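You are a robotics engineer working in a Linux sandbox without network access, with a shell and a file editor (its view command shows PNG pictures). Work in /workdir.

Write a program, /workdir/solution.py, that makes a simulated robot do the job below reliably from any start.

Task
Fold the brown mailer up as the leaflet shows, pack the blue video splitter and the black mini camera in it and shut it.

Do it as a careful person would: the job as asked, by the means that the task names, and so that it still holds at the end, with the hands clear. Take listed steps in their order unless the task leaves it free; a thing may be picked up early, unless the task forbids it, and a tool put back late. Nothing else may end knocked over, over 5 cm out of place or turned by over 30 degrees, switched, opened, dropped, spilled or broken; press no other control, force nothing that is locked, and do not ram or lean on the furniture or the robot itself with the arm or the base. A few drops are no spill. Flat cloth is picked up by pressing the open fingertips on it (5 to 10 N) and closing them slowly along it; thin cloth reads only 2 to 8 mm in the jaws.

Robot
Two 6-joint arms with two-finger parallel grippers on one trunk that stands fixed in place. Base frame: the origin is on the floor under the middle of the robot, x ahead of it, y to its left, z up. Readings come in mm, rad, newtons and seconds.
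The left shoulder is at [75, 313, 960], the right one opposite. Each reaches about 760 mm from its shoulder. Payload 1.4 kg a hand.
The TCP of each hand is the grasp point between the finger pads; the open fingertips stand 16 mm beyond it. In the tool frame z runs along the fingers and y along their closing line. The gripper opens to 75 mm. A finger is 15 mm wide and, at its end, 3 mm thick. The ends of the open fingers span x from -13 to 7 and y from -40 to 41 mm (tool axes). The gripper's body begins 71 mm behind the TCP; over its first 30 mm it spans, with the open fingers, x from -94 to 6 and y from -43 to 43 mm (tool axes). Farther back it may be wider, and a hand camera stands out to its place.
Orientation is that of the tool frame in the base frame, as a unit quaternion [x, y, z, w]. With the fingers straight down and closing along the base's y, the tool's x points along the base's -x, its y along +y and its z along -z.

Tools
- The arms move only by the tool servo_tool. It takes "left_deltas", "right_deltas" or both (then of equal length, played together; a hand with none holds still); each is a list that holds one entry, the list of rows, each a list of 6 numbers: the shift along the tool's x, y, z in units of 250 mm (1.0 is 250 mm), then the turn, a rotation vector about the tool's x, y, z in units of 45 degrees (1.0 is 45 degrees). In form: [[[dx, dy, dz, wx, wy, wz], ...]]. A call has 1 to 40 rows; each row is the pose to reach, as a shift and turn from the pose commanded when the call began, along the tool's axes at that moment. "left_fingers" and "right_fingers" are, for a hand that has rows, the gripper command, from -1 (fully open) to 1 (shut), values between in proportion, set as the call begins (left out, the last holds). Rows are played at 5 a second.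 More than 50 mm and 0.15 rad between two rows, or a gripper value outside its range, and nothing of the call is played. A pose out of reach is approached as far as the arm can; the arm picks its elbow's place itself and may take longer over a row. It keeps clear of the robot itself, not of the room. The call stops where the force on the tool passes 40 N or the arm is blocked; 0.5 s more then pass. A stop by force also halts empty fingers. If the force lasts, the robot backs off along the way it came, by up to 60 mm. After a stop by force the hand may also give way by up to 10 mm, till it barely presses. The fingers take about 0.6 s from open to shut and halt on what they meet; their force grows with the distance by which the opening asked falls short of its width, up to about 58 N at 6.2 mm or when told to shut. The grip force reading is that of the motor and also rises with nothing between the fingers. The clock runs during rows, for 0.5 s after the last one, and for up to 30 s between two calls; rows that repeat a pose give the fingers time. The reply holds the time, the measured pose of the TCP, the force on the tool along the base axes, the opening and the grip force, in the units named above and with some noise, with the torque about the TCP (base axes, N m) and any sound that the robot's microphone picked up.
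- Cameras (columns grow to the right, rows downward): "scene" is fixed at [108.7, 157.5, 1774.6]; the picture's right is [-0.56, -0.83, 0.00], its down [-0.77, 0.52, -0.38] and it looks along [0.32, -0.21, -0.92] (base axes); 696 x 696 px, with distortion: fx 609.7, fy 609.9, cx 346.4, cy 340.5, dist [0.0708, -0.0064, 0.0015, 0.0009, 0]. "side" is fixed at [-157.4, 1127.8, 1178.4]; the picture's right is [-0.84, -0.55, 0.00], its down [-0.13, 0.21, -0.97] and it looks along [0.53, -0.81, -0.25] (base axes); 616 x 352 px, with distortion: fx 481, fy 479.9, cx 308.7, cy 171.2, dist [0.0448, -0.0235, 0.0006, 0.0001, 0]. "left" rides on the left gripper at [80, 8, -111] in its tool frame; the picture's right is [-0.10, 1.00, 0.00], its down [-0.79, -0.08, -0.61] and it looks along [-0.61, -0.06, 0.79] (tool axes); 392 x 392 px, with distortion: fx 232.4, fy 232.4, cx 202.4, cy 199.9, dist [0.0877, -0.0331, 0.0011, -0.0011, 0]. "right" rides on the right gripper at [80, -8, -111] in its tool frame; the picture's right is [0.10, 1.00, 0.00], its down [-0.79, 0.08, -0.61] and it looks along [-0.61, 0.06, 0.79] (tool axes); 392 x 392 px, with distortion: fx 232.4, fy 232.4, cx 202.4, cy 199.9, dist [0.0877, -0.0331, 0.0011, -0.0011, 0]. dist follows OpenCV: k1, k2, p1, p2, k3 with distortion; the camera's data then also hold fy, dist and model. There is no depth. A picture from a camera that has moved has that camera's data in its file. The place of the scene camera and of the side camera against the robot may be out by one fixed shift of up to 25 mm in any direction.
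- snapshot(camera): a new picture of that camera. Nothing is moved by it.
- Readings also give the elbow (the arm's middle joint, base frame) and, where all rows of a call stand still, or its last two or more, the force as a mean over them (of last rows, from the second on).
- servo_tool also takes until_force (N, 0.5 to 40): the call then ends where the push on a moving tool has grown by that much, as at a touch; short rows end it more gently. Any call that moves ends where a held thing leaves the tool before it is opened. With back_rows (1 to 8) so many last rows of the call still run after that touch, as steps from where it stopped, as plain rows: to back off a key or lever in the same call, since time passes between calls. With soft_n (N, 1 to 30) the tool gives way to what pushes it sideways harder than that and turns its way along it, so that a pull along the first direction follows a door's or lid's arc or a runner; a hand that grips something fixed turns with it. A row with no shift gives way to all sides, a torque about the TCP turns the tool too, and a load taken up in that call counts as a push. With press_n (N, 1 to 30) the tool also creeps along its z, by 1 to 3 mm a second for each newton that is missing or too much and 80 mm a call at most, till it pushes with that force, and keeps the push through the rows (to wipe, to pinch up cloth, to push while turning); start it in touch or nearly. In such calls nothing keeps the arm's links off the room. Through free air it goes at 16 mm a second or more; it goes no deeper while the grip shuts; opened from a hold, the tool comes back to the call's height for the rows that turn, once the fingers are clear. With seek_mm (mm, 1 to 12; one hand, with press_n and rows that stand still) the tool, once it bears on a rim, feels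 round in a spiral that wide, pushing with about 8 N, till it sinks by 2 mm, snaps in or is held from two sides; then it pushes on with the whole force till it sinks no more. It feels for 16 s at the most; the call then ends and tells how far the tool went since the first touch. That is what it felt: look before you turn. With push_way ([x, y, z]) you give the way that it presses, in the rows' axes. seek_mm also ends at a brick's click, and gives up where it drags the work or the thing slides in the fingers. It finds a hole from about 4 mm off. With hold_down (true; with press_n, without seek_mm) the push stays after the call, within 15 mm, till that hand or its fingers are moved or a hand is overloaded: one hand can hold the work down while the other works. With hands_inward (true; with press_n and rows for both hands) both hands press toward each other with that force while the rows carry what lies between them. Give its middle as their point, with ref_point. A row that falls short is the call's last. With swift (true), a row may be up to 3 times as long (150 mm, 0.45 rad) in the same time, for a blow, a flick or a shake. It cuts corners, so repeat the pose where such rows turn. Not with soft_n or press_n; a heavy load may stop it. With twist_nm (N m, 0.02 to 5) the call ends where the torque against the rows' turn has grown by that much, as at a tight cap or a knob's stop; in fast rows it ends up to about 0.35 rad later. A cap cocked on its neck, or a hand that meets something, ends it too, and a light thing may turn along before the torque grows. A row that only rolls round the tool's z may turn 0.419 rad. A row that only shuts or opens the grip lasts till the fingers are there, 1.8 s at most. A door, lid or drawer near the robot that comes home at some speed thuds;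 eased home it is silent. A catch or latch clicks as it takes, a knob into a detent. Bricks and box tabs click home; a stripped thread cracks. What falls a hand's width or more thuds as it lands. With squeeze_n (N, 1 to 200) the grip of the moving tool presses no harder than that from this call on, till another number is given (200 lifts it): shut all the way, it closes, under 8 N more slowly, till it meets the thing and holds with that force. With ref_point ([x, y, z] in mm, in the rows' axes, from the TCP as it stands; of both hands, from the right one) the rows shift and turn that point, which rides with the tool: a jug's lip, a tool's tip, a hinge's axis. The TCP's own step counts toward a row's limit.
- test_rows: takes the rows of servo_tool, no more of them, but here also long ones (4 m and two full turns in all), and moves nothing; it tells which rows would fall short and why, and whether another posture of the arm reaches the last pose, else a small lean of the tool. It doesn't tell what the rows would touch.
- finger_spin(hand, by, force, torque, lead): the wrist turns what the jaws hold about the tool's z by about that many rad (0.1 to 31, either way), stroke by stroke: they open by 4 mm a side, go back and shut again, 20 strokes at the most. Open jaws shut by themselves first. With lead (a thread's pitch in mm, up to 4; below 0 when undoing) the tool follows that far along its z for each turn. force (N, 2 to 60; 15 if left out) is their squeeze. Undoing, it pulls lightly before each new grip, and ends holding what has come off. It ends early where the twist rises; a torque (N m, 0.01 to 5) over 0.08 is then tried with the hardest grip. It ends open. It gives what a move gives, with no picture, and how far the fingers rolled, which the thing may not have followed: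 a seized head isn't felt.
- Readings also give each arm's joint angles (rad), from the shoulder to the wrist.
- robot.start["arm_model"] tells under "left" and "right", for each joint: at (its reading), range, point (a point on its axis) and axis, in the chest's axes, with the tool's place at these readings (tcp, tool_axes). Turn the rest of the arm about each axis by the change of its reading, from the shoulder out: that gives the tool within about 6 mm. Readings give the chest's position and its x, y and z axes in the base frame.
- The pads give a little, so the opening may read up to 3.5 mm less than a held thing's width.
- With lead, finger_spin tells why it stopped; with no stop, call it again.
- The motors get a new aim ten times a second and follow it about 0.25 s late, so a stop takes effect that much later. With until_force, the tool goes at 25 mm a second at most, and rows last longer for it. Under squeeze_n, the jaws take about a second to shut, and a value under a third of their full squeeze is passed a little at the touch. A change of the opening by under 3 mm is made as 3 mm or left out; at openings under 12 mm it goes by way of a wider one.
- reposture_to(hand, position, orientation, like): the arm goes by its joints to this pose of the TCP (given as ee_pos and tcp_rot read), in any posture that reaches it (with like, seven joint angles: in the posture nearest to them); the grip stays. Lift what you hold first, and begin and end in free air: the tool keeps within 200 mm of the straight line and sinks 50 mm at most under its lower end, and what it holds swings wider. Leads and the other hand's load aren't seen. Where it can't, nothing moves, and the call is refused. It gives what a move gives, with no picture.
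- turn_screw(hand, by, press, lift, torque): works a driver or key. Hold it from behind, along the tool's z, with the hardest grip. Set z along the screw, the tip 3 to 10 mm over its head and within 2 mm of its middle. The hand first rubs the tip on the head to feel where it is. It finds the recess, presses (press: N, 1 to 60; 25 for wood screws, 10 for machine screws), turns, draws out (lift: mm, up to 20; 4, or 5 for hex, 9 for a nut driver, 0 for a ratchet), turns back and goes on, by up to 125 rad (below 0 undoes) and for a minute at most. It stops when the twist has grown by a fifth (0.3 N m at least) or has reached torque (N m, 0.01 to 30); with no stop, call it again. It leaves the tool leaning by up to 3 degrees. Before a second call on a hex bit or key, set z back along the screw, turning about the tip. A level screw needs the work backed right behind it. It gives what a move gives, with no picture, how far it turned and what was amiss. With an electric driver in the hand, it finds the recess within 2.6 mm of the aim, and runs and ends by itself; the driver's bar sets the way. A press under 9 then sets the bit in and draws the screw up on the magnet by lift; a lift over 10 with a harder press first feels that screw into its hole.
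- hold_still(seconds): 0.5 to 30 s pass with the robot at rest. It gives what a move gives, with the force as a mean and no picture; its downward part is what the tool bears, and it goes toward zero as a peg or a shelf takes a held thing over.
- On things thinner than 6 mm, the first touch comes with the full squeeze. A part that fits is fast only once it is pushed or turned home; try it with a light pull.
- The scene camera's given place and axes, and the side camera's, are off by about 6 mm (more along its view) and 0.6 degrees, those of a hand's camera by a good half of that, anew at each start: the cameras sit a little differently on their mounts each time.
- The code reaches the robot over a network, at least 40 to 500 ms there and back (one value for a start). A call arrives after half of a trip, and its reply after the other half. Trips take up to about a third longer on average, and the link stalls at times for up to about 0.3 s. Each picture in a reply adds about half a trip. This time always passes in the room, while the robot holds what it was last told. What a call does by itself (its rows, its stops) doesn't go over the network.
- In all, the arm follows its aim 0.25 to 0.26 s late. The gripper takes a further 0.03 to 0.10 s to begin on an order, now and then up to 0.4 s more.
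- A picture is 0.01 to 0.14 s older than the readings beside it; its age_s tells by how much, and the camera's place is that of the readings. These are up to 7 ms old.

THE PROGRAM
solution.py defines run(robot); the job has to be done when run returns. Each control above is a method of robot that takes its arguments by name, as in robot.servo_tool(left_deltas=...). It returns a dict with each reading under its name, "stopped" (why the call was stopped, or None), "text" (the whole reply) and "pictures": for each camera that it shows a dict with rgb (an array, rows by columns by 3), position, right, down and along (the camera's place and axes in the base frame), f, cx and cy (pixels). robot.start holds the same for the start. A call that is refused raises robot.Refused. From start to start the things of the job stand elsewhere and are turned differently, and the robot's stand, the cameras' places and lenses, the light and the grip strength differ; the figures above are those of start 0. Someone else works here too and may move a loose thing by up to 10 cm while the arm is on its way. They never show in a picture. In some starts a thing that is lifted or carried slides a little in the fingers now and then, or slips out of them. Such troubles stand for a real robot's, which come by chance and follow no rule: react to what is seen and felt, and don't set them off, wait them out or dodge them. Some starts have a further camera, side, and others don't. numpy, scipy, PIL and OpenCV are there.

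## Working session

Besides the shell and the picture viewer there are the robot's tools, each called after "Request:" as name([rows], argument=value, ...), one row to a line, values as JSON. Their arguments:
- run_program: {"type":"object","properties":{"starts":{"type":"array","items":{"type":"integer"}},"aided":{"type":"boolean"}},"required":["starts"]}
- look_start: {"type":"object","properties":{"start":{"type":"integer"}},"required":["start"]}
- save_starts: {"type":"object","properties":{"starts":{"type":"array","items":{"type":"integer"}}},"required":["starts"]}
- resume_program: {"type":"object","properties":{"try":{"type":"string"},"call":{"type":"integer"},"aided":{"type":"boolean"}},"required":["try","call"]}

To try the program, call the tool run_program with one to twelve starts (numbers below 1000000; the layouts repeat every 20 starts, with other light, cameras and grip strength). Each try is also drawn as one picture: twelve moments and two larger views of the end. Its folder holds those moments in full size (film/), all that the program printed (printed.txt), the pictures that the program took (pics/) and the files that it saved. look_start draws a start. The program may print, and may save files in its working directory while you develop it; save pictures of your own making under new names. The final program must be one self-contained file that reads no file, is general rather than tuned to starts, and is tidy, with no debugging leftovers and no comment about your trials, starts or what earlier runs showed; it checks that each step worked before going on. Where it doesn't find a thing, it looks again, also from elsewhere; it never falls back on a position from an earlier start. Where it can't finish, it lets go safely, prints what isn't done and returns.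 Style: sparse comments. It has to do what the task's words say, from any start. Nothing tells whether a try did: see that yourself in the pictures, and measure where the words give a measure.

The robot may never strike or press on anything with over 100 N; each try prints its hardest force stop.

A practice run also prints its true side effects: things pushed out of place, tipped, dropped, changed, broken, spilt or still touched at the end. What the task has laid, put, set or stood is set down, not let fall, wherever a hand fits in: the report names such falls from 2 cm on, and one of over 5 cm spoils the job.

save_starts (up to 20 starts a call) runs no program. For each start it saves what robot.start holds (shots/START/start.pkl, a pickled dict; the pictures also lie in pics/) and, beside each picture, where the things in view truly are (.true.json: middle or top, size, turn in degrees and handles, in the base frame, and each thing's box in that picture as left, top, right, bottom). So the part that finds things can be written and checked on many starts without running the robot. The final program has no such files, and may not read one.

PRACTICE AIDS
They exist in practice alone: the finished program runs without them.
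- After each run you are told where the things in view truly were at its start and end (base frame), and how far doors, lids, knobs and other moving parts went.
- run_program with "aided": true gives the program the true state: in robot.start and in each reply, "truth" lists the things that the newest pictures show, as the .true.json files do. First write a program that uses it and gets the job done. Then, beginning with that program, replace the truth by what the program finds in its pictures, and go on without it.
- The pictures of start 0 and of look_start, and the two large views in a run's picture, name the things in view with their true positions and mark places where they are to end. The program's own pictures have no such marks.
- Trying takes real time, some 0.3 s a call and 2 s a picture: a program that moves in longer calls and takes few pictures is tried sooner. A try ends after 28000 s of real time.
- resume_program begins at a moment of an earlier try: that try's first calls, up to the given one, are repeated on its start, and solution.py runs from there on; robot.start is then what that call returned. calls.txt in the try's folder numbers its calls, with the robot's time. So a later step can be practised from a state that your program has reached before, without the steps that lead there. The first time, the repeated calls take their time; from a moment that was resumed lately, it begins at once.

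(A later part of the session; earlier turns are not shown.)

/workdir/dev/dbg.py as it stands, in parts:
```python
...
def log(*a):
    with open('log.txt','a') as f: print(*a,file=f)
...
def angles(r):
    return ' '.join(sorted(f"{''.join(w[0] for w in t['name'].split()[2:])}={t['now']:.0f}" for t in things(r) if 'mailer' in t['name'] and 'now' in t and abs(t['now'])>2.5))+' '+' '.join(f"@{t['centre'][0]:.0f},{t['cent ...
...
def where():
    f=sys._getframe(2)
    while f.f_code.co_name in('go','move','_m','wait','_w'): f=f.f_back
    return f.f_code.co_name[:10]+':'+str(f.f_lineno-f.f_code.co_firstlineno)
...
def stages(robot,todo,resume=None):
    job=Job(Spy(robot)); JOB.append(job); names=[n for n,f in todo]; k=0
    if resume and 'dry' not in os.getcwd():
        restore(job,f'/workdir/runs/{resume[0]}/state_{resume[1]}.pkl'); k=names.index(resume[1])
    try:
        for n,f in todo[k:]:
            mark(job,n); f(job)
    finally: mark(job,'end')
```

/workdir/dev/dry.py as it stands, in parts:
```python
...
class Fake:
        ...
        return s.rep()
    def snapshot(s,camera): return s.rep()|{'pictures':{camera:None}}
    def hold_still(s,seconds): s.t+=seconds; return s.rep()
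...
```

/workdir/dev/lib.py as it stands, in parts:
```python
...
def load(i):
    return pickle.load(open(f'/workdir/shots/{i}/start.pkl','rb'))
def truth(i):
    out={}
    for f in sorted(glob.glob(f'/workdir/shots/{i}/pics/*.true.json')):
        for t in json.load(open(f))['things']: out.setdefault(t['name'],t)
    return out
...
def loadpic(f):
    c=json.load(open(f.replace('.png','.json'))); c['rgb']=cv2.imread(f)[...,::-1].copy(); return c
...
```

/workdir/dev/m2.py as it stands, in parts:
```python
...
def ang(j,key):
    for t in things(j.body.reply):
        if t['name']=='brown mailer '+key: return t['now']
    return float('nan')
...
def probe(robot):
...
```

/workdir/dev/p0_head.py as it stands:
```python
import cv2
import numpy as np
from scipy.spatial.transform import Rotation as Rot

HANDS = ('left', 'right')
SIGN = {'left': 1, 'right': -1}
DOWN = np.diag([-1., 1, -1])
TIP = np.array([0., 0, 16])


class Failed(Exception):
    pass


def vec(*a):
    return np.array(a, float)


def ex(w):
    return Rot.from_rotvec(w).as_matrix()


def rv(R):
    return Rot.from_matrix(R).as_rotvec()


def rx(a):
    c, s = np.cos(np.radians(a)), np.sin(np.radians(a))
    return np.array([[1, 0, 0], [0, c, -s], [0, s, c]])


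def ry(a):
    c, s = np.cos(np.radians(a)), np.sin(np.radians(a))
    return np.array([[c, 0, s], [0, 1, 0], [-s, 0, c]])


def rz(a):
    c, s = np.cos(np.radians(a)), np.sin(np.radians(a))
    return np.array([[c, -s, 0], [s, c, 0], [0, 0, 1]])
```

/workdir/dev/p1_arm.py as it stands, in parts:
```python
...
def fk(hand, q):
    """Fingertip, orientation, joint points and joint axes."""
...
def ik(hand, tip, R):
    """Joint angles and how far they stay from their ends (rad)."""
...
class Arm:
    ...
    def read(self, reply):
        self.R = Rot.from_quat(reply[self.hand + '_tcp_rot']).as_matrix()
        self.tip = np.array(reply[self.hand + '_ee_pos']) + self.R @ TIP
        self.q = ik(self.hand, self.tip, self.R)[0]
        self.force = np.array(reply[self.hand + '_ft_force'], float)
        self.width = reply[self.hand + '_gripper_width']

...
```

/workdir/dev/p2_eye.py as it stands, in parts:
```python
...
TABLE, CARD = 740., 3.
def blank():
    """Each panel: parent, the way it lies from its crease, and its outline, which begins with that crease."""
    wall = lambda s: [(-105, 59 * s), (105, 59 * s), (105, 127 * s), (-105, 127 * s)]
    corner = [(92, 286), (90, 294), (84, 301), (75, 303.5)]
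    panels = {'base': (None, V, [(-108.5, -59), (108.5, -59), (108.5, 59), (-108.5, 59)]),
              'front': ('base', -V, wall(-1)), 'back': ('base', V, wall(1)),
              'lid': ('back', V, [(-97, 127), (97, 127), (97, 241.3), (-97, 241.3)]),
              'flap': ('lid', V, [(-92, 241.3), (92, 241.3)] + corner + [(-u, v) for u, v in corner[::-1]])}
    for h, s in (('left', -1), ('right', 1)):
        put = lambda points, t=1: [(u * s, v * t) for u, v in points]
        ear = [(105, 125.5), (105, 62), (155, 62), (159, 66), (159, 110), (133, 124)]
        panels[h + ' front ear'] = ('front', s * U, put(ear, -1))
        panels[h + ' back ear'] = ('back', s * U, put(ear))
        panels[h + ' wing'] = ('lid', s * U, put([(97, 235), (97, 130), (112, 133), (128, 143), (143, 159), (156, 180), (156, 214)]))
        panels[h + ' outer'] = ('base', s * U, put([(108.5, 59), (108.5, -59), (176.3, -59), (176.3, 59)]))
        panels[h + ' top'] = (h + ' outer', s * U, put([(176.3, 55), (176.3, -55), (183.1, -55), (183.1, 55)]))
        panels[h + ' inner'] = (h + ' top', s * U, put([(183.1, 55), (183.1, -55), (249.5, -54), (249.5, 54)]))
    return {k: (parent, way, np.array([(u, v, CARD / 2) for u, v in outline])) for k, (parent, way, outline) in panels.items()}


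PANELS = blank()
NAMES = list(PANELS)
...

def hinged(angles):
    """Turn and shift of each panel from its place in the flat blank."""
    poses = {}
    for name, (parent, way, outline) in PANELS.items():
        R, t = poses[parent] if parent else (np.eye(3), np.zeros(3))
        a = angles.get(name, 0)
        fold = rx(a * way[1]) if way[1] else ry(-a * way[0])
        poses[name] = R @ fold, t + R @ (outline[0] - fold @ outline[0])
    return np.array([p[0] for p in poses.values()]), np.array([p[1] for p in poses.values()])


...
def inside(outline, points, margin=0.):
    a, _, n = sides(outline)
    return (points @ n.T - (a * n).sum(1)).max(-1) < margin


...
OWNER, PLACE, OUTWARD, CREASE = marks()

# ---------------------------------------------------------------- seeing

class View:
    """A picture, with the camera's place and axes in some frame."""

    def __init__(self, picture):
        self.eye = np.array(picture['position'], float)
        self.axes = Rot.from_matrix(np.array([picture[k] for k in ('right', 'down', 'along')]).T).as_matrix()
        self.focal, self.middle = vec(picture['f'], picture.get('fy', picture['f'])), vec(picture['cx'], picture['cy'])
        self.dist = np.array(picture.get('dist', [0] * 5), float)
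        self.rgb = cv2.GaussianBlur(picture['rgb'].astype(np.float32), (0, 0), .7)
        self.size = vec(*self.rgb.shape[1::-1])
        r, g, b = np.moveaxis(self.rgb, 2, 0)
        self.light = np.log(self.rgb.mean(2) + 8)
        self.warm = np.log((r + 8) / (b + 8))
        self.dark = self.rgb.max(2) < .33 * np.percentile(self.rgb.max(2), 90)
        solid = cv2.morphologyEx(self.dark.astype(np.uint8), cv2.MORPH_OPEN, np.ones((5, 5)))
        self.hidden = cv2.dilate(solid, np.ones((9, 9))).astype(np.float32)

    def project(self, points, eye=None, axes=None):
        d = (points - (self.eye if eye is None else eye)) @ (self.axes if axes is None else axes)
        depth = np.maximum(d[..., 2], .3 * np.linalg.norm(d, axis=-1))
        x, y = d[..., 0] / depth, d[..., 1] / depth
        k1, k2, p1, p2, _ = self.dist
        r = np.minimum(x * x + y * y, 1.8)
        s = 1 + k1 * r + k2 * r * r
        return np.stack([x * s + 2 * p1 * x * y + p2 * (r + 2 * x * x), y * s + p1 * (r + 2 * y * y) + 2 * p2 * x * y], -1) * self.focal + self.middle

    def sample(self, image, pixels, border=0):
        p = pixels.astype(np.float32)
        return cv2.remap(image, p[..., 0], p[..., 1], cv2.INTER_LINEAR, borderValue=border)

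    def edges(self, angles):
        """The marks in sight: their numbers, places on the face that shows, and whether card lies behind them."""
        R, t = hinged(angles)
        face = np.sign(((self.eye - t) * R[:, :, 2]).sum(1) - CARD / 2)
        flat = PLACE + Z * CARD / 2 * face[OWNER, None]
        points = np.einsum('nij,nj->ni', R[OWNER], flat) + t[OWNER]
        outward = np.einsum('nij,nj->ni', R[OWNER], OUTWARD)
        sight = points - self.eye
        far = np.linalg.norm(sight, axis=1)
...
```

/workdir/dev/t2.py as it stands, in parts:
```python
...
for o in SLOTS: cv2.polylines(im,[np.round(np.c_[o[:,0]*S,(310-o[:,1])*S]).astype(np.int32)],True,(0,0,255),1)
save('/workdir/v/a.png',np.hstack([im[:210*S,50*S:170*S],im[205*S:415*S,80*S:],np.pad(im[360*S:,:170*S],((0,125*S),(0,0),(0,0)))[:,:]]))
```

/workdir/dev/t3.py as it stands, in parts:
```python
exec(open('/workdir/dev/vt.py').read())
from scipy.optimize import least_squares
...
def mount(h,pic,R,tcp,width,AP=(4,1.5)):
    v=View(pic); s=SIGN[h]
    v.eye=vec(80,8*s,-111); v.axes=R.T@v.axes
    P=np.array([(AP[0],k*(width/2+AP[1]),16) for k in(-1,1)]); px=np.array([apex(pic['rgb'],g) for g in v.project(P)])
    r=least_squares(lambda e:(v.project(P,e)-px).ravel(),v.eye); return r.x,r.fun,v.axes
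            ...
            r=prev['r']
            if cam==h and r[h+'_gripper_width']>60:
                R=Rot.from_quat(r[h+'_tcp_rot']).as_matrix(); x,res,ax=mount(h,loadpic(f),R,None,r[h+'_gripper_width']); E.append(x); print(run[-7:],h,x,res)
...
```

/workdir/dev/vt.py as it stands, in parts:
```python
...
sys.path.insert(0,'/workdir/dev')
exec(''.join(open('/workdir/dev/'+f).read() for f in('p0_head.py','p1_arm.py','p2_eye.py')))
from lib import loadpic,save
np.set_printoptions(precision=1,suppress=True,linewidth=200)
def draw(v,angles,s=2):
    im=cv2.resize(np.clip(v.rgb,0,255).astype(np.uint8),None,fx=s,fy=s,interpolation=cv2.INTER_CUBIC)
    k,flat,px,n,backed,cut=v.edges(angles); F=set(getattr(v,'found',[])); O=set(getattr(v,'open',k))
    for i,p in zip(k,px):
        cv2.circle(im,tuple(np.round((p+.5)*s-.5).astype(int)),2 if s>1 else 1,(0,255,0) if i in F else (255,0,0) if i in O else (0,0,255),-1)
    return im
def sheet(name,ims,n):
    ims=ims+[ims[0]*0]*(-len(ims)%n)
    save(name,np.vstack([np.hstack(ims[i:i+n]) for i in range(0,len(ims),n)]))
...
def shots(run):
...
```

```bash
cd /workdir/dev; python3 - <<'EOF'
s=open('p2_eye.py').read()
head=s[:s.index('# ---------------------------------------------------------------- seeing')]
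head=head.replace("[(97, 235), (97, 130), (112, 133), (128, 143), (143, 159), (156, 180), (156, 214)]","[(97, 235), (97, 130), (112, 133), (128, 143), (143, 158.5), (156, 179), (156, 214)]")
head=head.replace("put([(108.5, 59), (108.5, -59), (176.3, -59), (176.3, 59)])","put([(108.5, 59.4), (108.5, -59.4), (176.3, -59.4), (176.3, 59.4)])")
head=head.replace("(75, 303.5)]","(75, 303)]").replace("(92, 286), (90, 294), (84, 301)","(92, 285), (89.5, 293.5), (84, 300)")
head=head.replace('''def hinged(angles):
    """Turn and shift of each panel from its place in the flat blank."""
    poses = {}
    for name, (parent, way, outline) in PANELS.items():
        R, t = poses[parent] if parent else (np.eye(3), np.zeros(3))
        a = angles.get(name, 0)
''','''def hinged(folds):
    """Turn and shift of each panel from its place in the flat blank."""
    poses = {}
    for a, (name, (parent, way, outline)) in zip(folds, PANELS.items()):
        R, t = poses[parent] if parent else (np.eye(3), np.zeros(3))
''')
body='''# ---------------------------------------------------------------- seeing

class View:
    """A picture and the camera that took it."""

    def __init__(self, picture):
        self.eye = np.array(picture['position'], float)
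        self.axes = Rot.from_matrix(np.array([picture[k] for k in ('right', 'down', 'along')]).T).as_matrix()
        self.focal, self.middle = vec(picture['f'], picture.get('fy', picture['f'])), vec(picture['cx'], picture['cy'])
        self.dist = np.array(picture.get('dist', [0] * 5), float)
        self.rgb = cv2.GaussianBlur(picture['rgb'].astype(np.float32), (0, 0), .7)
        self.size = vec(*self.rgb.shape[1::-1])
        self.light = np.log(self.rgb.mean(2) + 8)
        self.warm = np.log((self.rgb[..., 0] + 8) / (self.rgb[..., 2] + 8))
        top = self.rgb.max(2)
        self.dark = top < .3 * np.percentile(top, 92)
        solid = cv2.morphologyEx(self.dark.astype(np.uint8), cv2.MORPH_OPEN, np.ones((7, 7)))
        self.hidden = cv2.dilate(solid, np.ones((9, 9))).astype(np.float32)
        self.tone = np.percentile(self.warm[self.hidden == 0], 85)

    def project(self, points, eye=None, axes=None):
        d = (points - (self.eye if eye is None else eye)) @ (self.axes if axes is None else axes)
        depth = np.maximum(d[..., 2], .3 * np.linalg.norm(d, axis=-1))
        x, y = d[..., 0] / depth, d[..., 1] / depth
        k1, k2, p1, p2 = self.dist[:4]
        r = np.minimum(x * x + y * y, 1.8)
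        s = 1 + k1 * r + k2 * r * r
        return self.middle + self.focal * np.stack([x * s + 2 * p1 * x * y + p2 * (r + 2 * x * x),
                                                    y * s + p1 * (r + 2 * y * y) + 2 * p2 * x * y], -1)

    def sample(self, image, pixels, border=0):
        p = pixels.astype(np.float32)
        return cv2.remap(image, p[..., 0], p[..., 1], cv2.INTER_LINEAR, borderValue=border)

    def fingertip(self, guess):
        x, y = int(guess[0]) - 16, int(guess[1]) - 14
        patch = cv2.resize(self.rgb[y:y + 36, x:x + 33].max(2), None, fx=4, fy=4, interpolation=cv2.INTER_CUBIC)
        mask = (patch < np.percentile(patch, (8, 70)).mean()).astype(np.uint8)
        mask = cv2.morphologyEx(mask, cv2.MORPH_OPEN, cv2.getStructuringElement(cv2.MORPH_ELLIPSE, (13, 13)))
        count, label = cv2.connectedComponents(mask)
        rows, columns = np.nonzero(label == np.bincount(label[-1], minlength=count + 1)[1:].argmax() + 1)
        near = (rows > rows.min(initial=999) + 4) & (rows < rows.min(initial=999) + 16)
        return vec(x + (columns[near].mean() + .5) / 4 - .5, y + rows.min() / 4 - .5) if near.any() else vec(0, 0)

    def edges(self, folds, eye, axes):
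        """The marks in sight from eye, in the mailer's frame, and what lies round each."""
        R, t = hinged(folds)
        face = np.sign(((eye - t) * R[:, :, 2]).sum(1) - CARD / 2)
        flat = PLACE + Z * CARD / 2 * face[OWNER, None]
        points = np.einsum('nij,nj->ni', R[OWNER], flat) + t[OWNER]
        outward = np.einsum('nij,nj->ni', R[OWNER], OUTWARD)
        sight = points - eye
        far = np.linalg.norm(sight, axis=1)
        pixels = self.project(points, eye, axes)
        k = np.flatnonzero((np.abs(np.r_[folds, 90])[CREASE] > 35) & (np.abs((sight * R[OWNER, :, 2]).sum(1)) > .1 * far)
                           & ((pixels > 4) & (pixels < self.size - 5)).all(1))
        covered, backed = np.zeros((2, len(k)), bool)
        rays = np.array([sight[k] + 2.5 * outward[k], sight[k] - 2.5 * outward[k]])
        for j, (_, _, outline) in enumerate(PANELS.values()):
            origin, way = (eye - t[j]) @ R[j], rays @ R[j]
            s = (CARD / 2 - origin[2]) / np.where(np.abs(way[..., 2]) < 1e-6, 1e-6, way[..., 2])
            hit = inside(outline, origin + s[..., None] * way) & (OWNER[k] != j) & (s > 0)
            covered |= hit[1] & (s[1] < 1) | hit[0] & (s[0] < 1 - 8 / far[k])
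            backed |= hit[0]
        k, backed = k[~covered], backed[~covered]
        along = self.project(points[k] + np.cross(R[OWNER[k], :, 2], outward[k]), eye, axes) - pixels[k]
        normal = along[:, ::-1] * (1, -1) / (np.linalg.norm(along, axis=1)[:, None] + 1e-9)
        normal *= np.sign(((self.project(points[k] + outward[k], eye, axes) - pixels[k]) * normal).sum(1))[:, None]
        cut = (CREASE[k] < 0) & ((sight[k] * outward[k]).sum(1) < -.15 * far[k])
        return Edges(k, flat[k], points[k], pixels[k], normal, backed, cut)

    def response(self, edges, span):
        """How much each place along each mark's normal looks like the end of a card face."""
        steps = np.arange(-span - 2, span + 2.1, .5)
        line = edges.pixels[:, None] + steps[:, None] * edges.normal[:, None]
        side = edges.normal[:, None, ::-1] * (1, -1)
        light, warm = (sum(self.sample(image, line + k * side) for k in (-1.2, 0, 1.2)) / 3 for image in (self.light, self.warm))
        dim, pale = light[:, 1:-7] - light[:, 7:-1], warm[:, 1:-7] - warm[:, 7:-1]
        brown = np.clip((np.maximum(warm[:, :-8], warm[:, 1:-7]) - self.tone + .42) / .2, 0, 1)
        value = np.where(edges.cut[:, None], np.maximum(dim, 0) / .5 + pale / .6,
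                         np.where(edges.backed[:, None], np.abs(dim) / .25, pale / .3))
        clear = self.sample(self.hidden, line, 1) < .1
        clear = clear[:, :-8] & clear[:, 8:]
        return steps[4:-4], np.tanh(np.maximum(value, 0)) * brown * clear, clear


Edges = namedtuple('Edges', 'number flat points pixels normal backed cut')
POSE, FOLDS = slice(0, 3), slice(33, 33 + len(NAMES))
ERRORS = {'scene': slice(3, 9), 'left': slice(9, 21), 'right': slice(21, 33)}
SLACK = vec(1.5, 1.5, 1.5, .4, .4, .4)


class Belief:
    """The mailer's place and folds, and the errors of the scene camera and the arms, with their covariance."""

    def __init__(self):
        arm = np.r_[.8, 1.2, 1.5, 2.2, 1.8, 2.5, SLACK]
        self.P = np.diag(np.r_[9, 9, 3, 14, 14, 16, .8, .8, .8, arm, arm, np.full(len(NAMES), .1)] ** 2)
        self.x = np.zeros(len(self.P))
        self.mount = {h: vec(80, 8 * SIGN[h], -111) for h in HANDS}

    def frame(self, x=None):
        x = self.x if x is None else x
        return vec(x[0], x[1], TABLE), rz(x[2])

    def fold(self, name):
        return self.x[FOLDS][NAMES.index(name)]

    def expect(self, folds, doubt=6):
        for name, angle in folds.items():
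            self.reset(FOLDS.start + NAMES.index(name), angle, doubt)

    def reset(self, k, value, doubt):
        self.x[k], self.P[k], self.P[:, k] = value, 0, 0
        self.P[k, k] = np.diag(doubt ** 2) if isinstance(k, slice) else doubt ** 2

    def stir(self, shift, turn):
        self.P[POSE, POSE] += np.diag(vec(shift, shift, turn) ** 2)

    def camera(self, view, name, q, x):
        """The camera's place and axes in the base frame."""
        error = x[ERRORS[name]]
        tilt = ex(np.radians(error[-3:]))
        if name == 'scene':
            return view.eye + error[:3], tilt @ view.axes
        tip, R = fk(name, q + np.radians(error[:6]))[:2]
        return tip + error[6:9] + tilt @ R @ (self.mount[name] - TIP), tilt @ R @ fk(name, q)[1].T @ view.axes

    def relative(self, view, name, q, x):
        (origin, turn), (eye, axes) = self.frame(x), self.camera(view, name, q, x)
        return turn.T @ (eye - origin), turn.T @ axes

    def gauge(self, view, h, q, width):
        """Finds where a hand's camera sits from its open fingertips."""
        axes = fk(h, q)[1].T @ view.axes
        tips = np.array([(6.6, s * (width / 2 + 1.9), 16) for s in (-1, 1)])
        seen = np.array([view.fingertip(p) for p in view.project(tips, self.mount[h], axes)])
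        found = least_squares(lambda eye: (view.project(tips, eye, axes) - seen).ravel(), self.mount[h])
        good = np.abs(found.fun).max() < 1 and np.linalg.norm(found.x - self.mount[h]) < 14
        if good:
            self.mount[h] = found.x
        return good

    def match(self, view, name, q, x):
        """Fits the edges from the guess x: the state, its covariance, and which marks were found and which in the open."""
        used = np.r_[POSE, ERRORS[name], FOLDS]
        prior, P = np.linalg.inv(self.P), self.P

        def image(x, edges):
            R, t = hinged(x[FOLDS])
            k = OWNER[edges.number]
            return view.project(np.einsum('nij,nj->ni', R[k], edges.flat) + t[k], *self.relative(view, name, q, x))

        for share in (1, .55, .3, .15, .08):
            edges = view.edges(x[FOLDS], *self.relative(view, name, q, x))
            if len(edges.number) < 12:
                return self.x, self.P, edges.number[:0], edges.number
            J = np.zeros((len(edges.number), len(x)))
            for k in used:
                J[:, k] = ((image(x + np.eye(len(x))[k] * .01, edges) - edges.pixels) * edges.normal).sum(1) * 100
            doubt = np.clip(np.sqrt(((J @ self.P) * J).sum(1)), 0, 14) * share
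            steps, value, clear = view.response(edges, int(2 * doubt.max()) + 3)
            move = np.zeros(len(x))
            for narrow in (1.2, .9, .7, .55, .45):
                width = np.hypot(doubt * narrow, 1.1)
                like = value ** 3 * np.exp(-.5 * ((steps - (J @ move)[:, None]) / width[:, None]) ** 2)
                total = like.sum(1)
                weight = .3 * total / (total + .25) / (1.8 + .15 * width ** 2)
                P = np.linalg.inv(prior + J.T @ (J * weight[:, None]))
                move = P @ (J.T @ (weight * (like * steps).sum(1) / (total + 1e-9)) + prior @ (self.x - x))
            x = x + move
        near = np.abs(steps - (J @ move)[:, None]) <= 1.5
        return x, P, edges.number[(value * near).max(1) > .35], edges.number[(clear & near).any(1)]

    def sweep(self, view, name, q, shift, turn, best=3):
        """The likeliest places of the mailer within this shift and turn of the believed one."""
        edges = view.edges(self.x[FOLDS], *self.relative(view, name, q, self.x))
        keep = np.flatnonzero(~edges.backed)
        keep = keep[::len(keep) // 130 + 1]
        if len(keep) < 10:
            return []
        eye, axes = self.camera(view, name, q, self.x)
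        step = max(shift / 22, 3)
        scale = view.focal[0] / np.linalg.norm(eye - self.frame()[0]) * step
        warm = cv2.GaussianBlur(np.clip(view.warm, view.tone - .4, view.tone), (0, 0), max(scale * .5, 1))
        grid = np.arange(-shift, shift + 1, step)
        shifts = np.stack(np.meshgrid(grid, grid, [0]), -1).reshape(-1, 3)
        guesses = []
        for a in np.arange(-turn, turn + .1, step / 2.5):
            points = edges.points[keep] @ rz(self.x[2] + a).T + self.frame()[0]
            pixels = view.project(points + shifts[:, None], eye, axes)
            c, s = np.cos(np.radians(a)), np.sin(np.radians(a))
            across = edges.normal[keep] @ vec((c, -s), (s, c)) * (scale * .8 + 1)
            step_down = view.sample(warm, pixels - across) - view.sample(warm, pixels + across)
            score = (np.clip(step_down, -.1, .3) * (view.sample(view.hidden, pixels, 1) < .5)).sum(1)
            guesses.append((score.max(), *shifts[score.argmax(), :2], a))
        chosen = []
        for _, *move in sorted(guesses, reverse=True):
            if all(np.abs((np.array(move) - other) * (1, 1, 2.5)).max() > 2.5 * step for other in chosen):
                chosen.append(np.array(move))
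        return [self.x + np.r_[move, np.zeros(len(self.x) - 3)] for move in chosen[:best]]
'''
open('p2_eye.py','w').write(head+body)
h=open('p0_head.py').read()
h=h.replace("import cv2\nimport numpy as np\n","from collections import namedtuple\n\nimport cv2\nimport numpy as np\nfrom scipy.optimize import least_squares\n")
open('p0_head.py','w').write(h)
s=open('vt.py').read()
s=s[:s.index('def draw')]+'''def draw(B,v,cam,q,found=None,opened=None,s=1,x=None):
    x=B.x if x is None else x
    im=cv2.resize(np.clip(v.rgb,0,255).astype(np.uint8),None,fx=s,fy=s,interpolation=cv2.INTER_CUBIC)
    e=v.edges(x[FOLDS],*B.relative(v,cam,q,x)); F=set([] if found is None else found); O=set(e.number if opened is None else opened)
    for i,p in zip(e.number,e.pixels):
        cv2.circle(im,tuple(np.round((p+.5)*s-.5).astype(int)),2 if s>1.5 else 1,(0,255,0) if i in F else (255,0,0) if i in O else (0,0,255),-1)
    return im
def motor(cam,r):
    if cam not in HANDS: return None
    R=Rot.from_quat(r[cam+'_tcp_rot']).as_matrix(); return ik(cam,np.array(r[cam+'_ee_pos'])+R@TIP,R)[0]
'''+s[s.index('def sheet'):]
open('vt.py','w').write(s)
EOF
cat > t4.py <<'EOF'
exec(open('/workdir/dev/vt.py').read())
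from lib import load,truth
ims=[]
for i in range(20):
    B=Belief(); v=View(load(i)['pictures']['scene']); T=truth(i)['brown mailer']
    t0=time.time(); B.x[POSE]=(370,0,-90); G=B.sweep(v,'scene',None,170,48); t1=time.time()
    res=[]
    for g in G:
        B.x=g; B.reset(POSE,g[POSE],vec(8,8,3)); res.append(B.match(v,'scene',None,g))
    x,P,F,O=max(res,key=lambda r:len(r[2]))
    print(i,x[:3]-[*T['centre'][:2],T['yaw']],[(len(r[2]),len(r[3])) for r in res],'tone %.2f'%v.tone,'%.1f %.1f'%(t1-t0,time.time()-t1))
    ims.append(cv2.resize(draw(B,v,'scene',None,F,O,x=x),(400,400),interpolation=cv2.INTER_AREA))
sheet('/workdir/v/a.png',ims,5)
for run in('011_start17','011_start4','011_start0'):
    B=Belief(); S=shots('/workdir/runs/'+run); o,T=S[0][2]['frame']; true=vec(o[0],o[1],np.degrees(np.arctan2(T[1,0],T[0,0])))
    for h in HANDS:
        for f,cam,e,p in S:
            if cam==h and p['r'][h+'_gripper_width']>60: print(B.gauge(View(loadpic(f)),h,motor(h,p['r']),p['r'][h+'_gripper_width']),B.mount[h]); break
    for f,cam,e,p in S:
        v=View(loadpic(f)); q=motor(cam,p['r'])
        if cam=='scene':
            B.x[POSE]=(370,0,-90); B.x=B.sweep(v,cam,q,170,48)[0]; B.reset(POSE,B.x[POSE],vec(30,30,5))
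        else: B.reset(slice(ERRORS[cam].stop-6,ERRORS[cam].stop),0,SLACK)
        e0=B.relative(v,cam,q,B.x)[0]
        B.x,B.P,F,O=B.match(v,cam,q,B.x)
        if cam!='scene':
            er=B.x[ERRORS[cam]]; tip=fk(cam,q+np.radians(er[:6]))[0]+er[6:9]
            if tip[2]<748 or S.index((f,cam,e,p))%5==1: print(os.path.basename(f)[:5],len(F),len(O),'box',B.x[:3]-true,'innov',B.relative(v,cam,q,B.x)[0]-e0,er,'z %.1f'%(tip[2]-740))
EOF
python3 t4.py
```

```text
0 [-6.7 20.3  0.8] [(421, 524), (421, 524), (74, 485)] tone 0.48 1.2 0.3
1 [-19.   -9.5   0.1] [(389, 504), (388, 504), (389, 504)] tone 0.46 1.0 0.3
2 [-8.5  2.9  0.3] [(288, 503), (289, 503), (289, 503)] tone 0.59 1.1 0.5
3 [-6.1  6.5 -0. ] [(402, 524), (83, 460), (101, 503)] tone 0.40 1.1 0.4
4 [-0.6 -2.7  0.4] [(437, 516), (56, 524), (65, 524)] tone 0.60 1.3 0.4
5 [  4.  -18.6   0.1] [(358, 498), (70, 524), (63, 510)] tone 0.37 1.2 0.3
6 [  7.7 -26.6  -0.1] [(468, 524), (469, 524), (68, 524)] tone 0.53 0.9 0.4
7 [ 4.4 -6.2  0.3] [(383, 524), (382, 524), (108, 520)] tone 0.41 1.0 0.3
8 [ 1.7  8.6 -0.4] [(397, 524), (80, 495), (67, 521)] tone 0.40 1.0 0.4
9 [  3.  -17.5   0.4] [(391, 456), (392, 456), (58, 413)] tone 0.51 1.2 0.4
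10 [-4.1 -0.9  0.5] [(375, 519), (64, 465), (64, 483)] tone 0.40 1.0 0.3
11 [3.7 8.1 0.4] [(403, 520), (401, 520), (69, 524)] tone 0.56 1.1 0.3
12 [-12.1   0.5  -0.2] [(402, 524), (58, 473), (57, 468)] tone 0.59 0.7 0.3
13 [-19.9  11.7  -0.5] [(409, 524), (407, 524), (74, 524)] tone 0.42 0.7 0.3
14 [-8.7  5.3 -0. ] [(350, 457), (63, 519), (349, 458)] tone 0.42 0.8 0.4
15 [-6.1 -1.6 -0.6] [(423, 524), (423, 524), (163, 447)] tone 0.44 1.1 0.5
16 [ 8.9  4.6 -0.1] [(357, 488), (58, 443), (71, 451)] tone 0.36 1.0 0.3
17 [ 17.1 -17.8   0.3] [(443, 524), (448, 524), (85, 484)] tone 0.48 1.1 0.3
18 [-2.  13.7 -0.5] [(399, 523), (103, 492), (398, 523)] tone 0.43 1.1 0.4
19 [-8.8 -2.8  0.3] [(386, 524), (106, 483), (382, 524)] tone 0.49 0.7 0.3
True [  81.2    7.  -109.9]
True [  77.7   -5.  -105.4]
005_l 291 331 box [4.5 3.2 0.1] innov [-3.4 12.8 -2.9] [-0.1  0.1 -0.1 -0.2  1.6 -1.   0.1  0.   0.   0.1 -0.  -0. ] z 219.9
019_l 115 129 box [0.7 3.  0.4] innov [-0.3  0.3  1.5] [ 0.2 -0.5  0.6 -0.2  1.5 -0.7  0.3  0.3  1.1  0.  -0.  -0. ] z 1.4
024_l 162 171 box [0.5 3.1 0.4] innov [-0.1 -0.3  1. ] [ 0.1 -0.5  0.6 -0.2  1.5 -0.7 -0.1 -0.1  0.9 -0.1 -0.1 -0. ] z 58.7
041_l 147 162 box [-0.6  4.1  0.3] innov [-1.3  0.7 -0.3] [ 0.1 -0.5  0.7 -0.1  1.5 -0.8  0.3  0.8 -0.5  0.2  0.   0. ] z 78.7
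045_l 98 115 box [-1.2  4.1  0.3] innov [-0.5  0.7  0.7] [ 0.1 -0.6  0.8 -0.1  1.5 -0.8  0.2  0.9 -0.1  0.4  0.  -0.1] z 3.0
063_r 278 310 box [-0.9  4.4  0.4] innov [-1.6 -1.3 -2. ] [ 0.9 -0.1  0.  -1.1  0.5 -1.7 -0.3  0.2 -0.2 -0.  -0.1  0. ] z 222.2
077_r 98 102 box [1.  5.6 0.7] innov [-0.4 -0.9  1.2] [ 1.4 -0.1  0.2 -1.6  1.  -1.6 -0.6  0.   0.9 -0.1 -0.1  0.1] z 0.9
082_r 138 147 box [1.  5.6 0.7] innov [-0.3 -0.7  0.8] [ 1.5 -0.2  0.3 -1.7  1.  -1.7 -0.5  0.2  0.7  0.  -0.1  0.1] z 56.3
092_r 117 123 box [1.6 5.4 0.8] innov [-1.   0.6  1.2] [ 1.4  0.1 -0.3 -1.3  1.  -1.8  0.4  0.9  1.3  0.  -0.1  0.1] z 1.0
100_r 221 226 box [1.6 5.2 0.8] innov [ 0.2 -0.4 -0.1] [ 1.4  0.1 -0.3 -1.3  1.  -1.8 -0.4 -0.2 -0.1 -0.1  0.   0.1] z 101.7
111_r 116 127 box [1.1 4.6 0.7] innov [0.7 1.4 0.6] [ 1.4  0.  -0.2 -1.3  1.  -1.8  1.  -0.8 -0.  -0.3 -0.   0.1] z 1.9
119_r 155 164 box [1.1 4.6 0.7] innov [-0.7  0.3  0. ] [ 1.4  0.  -0.2 -1.3  1.  -1.8  0.1  0.3 -0.4 -0.2  0.   0. ] z 59.4
True [  83.7    8.5 -116. ]
True [  83.2   -7.6 -116.7]
005_l 290 309 box [10.8 -0.5  0.3] innov [ 3.1 -3.9  0.3] [-0.1 -0.2 -0.3 -2.  -0.   2.2 -0.1  0.  -0.2 -0.1 -0.1  0. ] z 224.7
020_l 120 131 box [ 9.9 -1.5  0.2] innov [ 0.4 -0.9  1.9] [-0.2 -0.6  0.2 -2.4 -0.3  1.9 -0.3 -0.5  1.4 -0.  -0.1 -0. ] z 1.9
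024_l 166 177 box [ 9.8 -1.6  0.2] innov [-0.5 -0.4  0.8] [-0.2 -0.7  0.3 -2.5 -0.3  1.9 -0.4 -0.1  0.8 -0.1 -0.1 -0. ] z 64.4
042_l 149 176 box [ 7.6 -2.4  0.3] innov [-1.2  1.6 -0.2] [-0.1 -1.   1.  -2.7 -0.4  2.1  0.5  1.2 -0.5  0.2  0.1  0.1] z 80.6
046_l 103 131 box [ 6.7 -2.5  0.3] innov [-1.4  1.4  0.3] [-0.1 -1.1  1.2 -2.8 -0.4  2.2  0.4  1.5 -0.2  0.2  0.1  0.1] z 3.7
064_r 269 291 box [ 6.9 -2.   0.4] innov [ 6.3  4.  -3.1] [-0.1  0.1 -0.1 -1.6  0.  -2.3 -0.  -0.2 -0.2  0.1 -0.1  0.1] z 216.8
078_r 119 126 box [ 7.2 -1.5  0.4] innov [0.6 0.1 0.1] [-0.3  0.1 -0.1 -1.8 -0.4 -2.6  0.3 -0.1  0.3  0.1 -0.1 -0. ] z 3.0
083_r 173 184 box [ 7.2 -1.5  0.4] innov [-0.2 -0.4  0.9] [-0.3  0.1  0.  -1.8 -0.4 -2.6 -0.5  0.1  0.7  0.1  0.   0. ] z 62.3
094_r 138 142 box [ 7.1 -1.8  0.4] innov [-0.6  0.7  1.5] [-0.4  0.1 -0.3 -1.6 -0.5 -2.7  0.4  1.2  1.6  0.2 -0.2  0. ] z 0.7
102_r 223 231 box [ 6.7 -2.2  0.4] innov [ 1.  -1.  -0.3] [-0.4  0.  -0.  -1.6 -0.6 -2.7 -0.4 -1.3 -0.5 -0.1  0.1 -0. ] z 98.1
113_r 122 136 box [ 6.1 -2.4  0.2] innov [ 0.6 -0.1  1. ] [-0.5 -0.2  0.4 -1.8 -0.5 -2.5  0.6 -0.8  0.5 -0.2 -0.1 -0.1] z 1.3
121_r 158 171 box [ 6.  -2.4  0.2] innov [ 0.8 -0.2 -0.5] [-0.4 -0.2  0.4 -1.8 -0.5 -2.5 -0.3 -1.1 -0.7 -0.3  0.3  0. ] z 59.6
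True [  81.9    8.4 -112.8]
True [  80.    -9.4 -109.9]
005_l 306 351 box [4.1 4.4 0.5] innov [-4.6 -2.2 -1.3] [-0.3  0.   0.1 -0.3  1.4  1.8 -0.   0.1 -0.1  0.  -0.   0.1] z 219.9
020_l 106 110 box [1.  4.  0.7] innov [-1.2 -0.3  1.4] [-0.2 -0.5  0.7 -0.4  1.5  2.2  0.2  0.8  1.  -0.  -0.1  0. ] z 0.9
025_l 151 158 box [0.7 4.1 0.7] innov [0.6 0.4 1.1] [-0.2 -0.6  0.8 -0.4  1.5  2.2  0.  -0.6  0.8 -0.  -0.  -0. ] z 61.2
036_l 122 132 box [0.6 4.3 0.6] innov [0.2 1.6 1. ] [-0.2 -0.4  0.4 -0.1  1.4  2.1  1.1 -0.8  1.  -0.1 -0.1  0. ] z 0.8
044_l 229 232 box [0.2 4.2 0.7] innov [-0.9 -0.1  0.1] [-0.2 -0.4  0.4 -0.1  1.4  2.2  0.1  0.9 -0.1  0.1  0.1  0. ] z 99.5
055_l 94 105 box [-0.5  2.5  0.9] innov [-1.7 -0.9  0.9] [-0.  -0.6  0.8 -0.2  1.5  2.7  0.4  1.7  0.2  0.3 -0.2  0.2] z 2.2
064_l 170 182 box [-0.3  2.3  0.9] innov [ 0.2 -1.2 -0.3] [ 0.  -0.6  0.8 -0.2  1.5  2.7 -1.   0.1 -0.3 -0.  -0.  -0. ] z 56.8
085_r 114 120 box [1.7 5.6 1.5] innov [ 1.  -0.1  1.3] [ 0.8 -0.2  0.3 -2.6 -0.9 -2.8  0.1 -0.3  1.2  0.  -0.2  0.1] z 42.4
089_r 96 101 box [1.6 5.4 1.4] innov [ 0.5 -0.   1.4] [ 0.8 -0.3  0.4 -2.7 -0.9 -2.9  0.1 -0.3  1.2 -0.  -0.1  0.1] z 0.3
105_r 246 251 box [1.7 5.5 1.5] innov [ 0.   0.4 -0.6] [ 0.7 -0.3  0.3 -2.6 -1.  -3.   0.3 -0.4 -0.5 -0.1  0.  -0.1] z 101.3
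116_r 128 153 box [1.3 5.3 1.4] innov [ 0.9  0.8 -0.5] [ 0.7 -0.4  0.6 -2.8 -1.  -2.9  0.5 -0.8 -0.5 -0.   0.  -0.1] z 3.1
124_r 150 177 box [1.3 5.4 1.4] innov [ 0.1 -0.5  0.1] [ 0.7 -0.4  0.6 -2.8 -1.  -2.9 -0.5  0.3  0.4  0.1 -0.2  0.2] z 65.6
```

```bash
cd /workdir/dev; cat > t5.py <<'EOF'
exec(open('/workdir/dev/vt.py').read())
import re
D=pickle.load(open('/workdir/runs/010_start60/probe.pkl','rb'))
data=[]
for rows,t in D:
    m=re.search(r'left hand would fall short: rows? (\d+).*?\(row (\d+): ([^;]*);',t)
    if m and 'other arm' in m.group(3) and 'right hand would fall' not in t.replace('right hand would fall short: row '+m.group(2),''):
        k=int(m.group(2))-1
        if k>1: data.append((rows['right'][0],rows['left'][k-1],rows['left'][k]))
print(len(data)); print(D[3][1][:600])
def segs(h,tip,R,p):
    q=ik(h,tip,R)[0]; _,_,pts,_=fk(h,q); T=lambda *a:tip+R@(vec(*a)-TIP)
    return [(T(p[6],0,p[7]),T(p[8],0,-70)),(T(p[9],0,p[10]),T(-44,0,-166)),(T(p[11],8*SIGN[h],p[12]),T(p[13],0,p[12])),(pts[4],pts[3]),(pts[3],pts[2]),(T(p[9],p[14],p[15]),T(p[9],-p[14],p[15]))]
S=np.linspace(0,1,9)[:,None]
def gap(a,b,p):
    A=np.array([s+(e-s)*S for s,e in segs('right',*a,p)]); B=np.array([s+(e-s)*S for s,e in segs('left',*b,p)])
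    d=np.linalg.norm(A[:,:,None,None]-B[None,None],axis=-1).min((1,3))-p[:6,None]-p[None,:6]
    return d.min(),np.unravel_index(d.argmin(),d.shape)
p0=vec(15,45,25,45,45,25,0,5,-40,-44,-100,80,-111,40,30,-85)
from scipy.optimize import least_squares
r=least_squares(lambda p:np.r_[[(gap(a,b,p)[0]+gap(a,c,p)[0])/2 for a,b,c in data],(p-p0)/8],p0,loss='soft_l1',f_scale=4,diff_step=.02,max_nfev=25)
print(r.x); e=r.fun[:len(data)]; print(np.percentile(e,[1,5,25,50,75,95,99]))
from collections import Counter
print(Counter(tuple(sorted(map(int,gap(a,c,r.x)[1]))) for a,b,c in data))
EOF
timeout 500 python3 t5.py
```

```text
135
left hand would fall short: row 31, 32, 33, 34, 35, 36 (row 31: the arm would meet the other arm; short by 9.0 mm and 0.0 rad; another posture of the arm reaches the last pose)
[   1.3    3.    12.2   65.6   45.2    6.4    2.7    1.3  -43.6  -17.3 -114.   137.2  -87.4   26.2   87.3  -46.5]
[-14.1 -12.1  -5.3  -0.8   6.1  26.3  62.9]
Counter({(3, 3): 111, (3, 5): 10, (0, 5): 4, (5, 5): 4, (2, 5): 3, (2, 3): 3})
```

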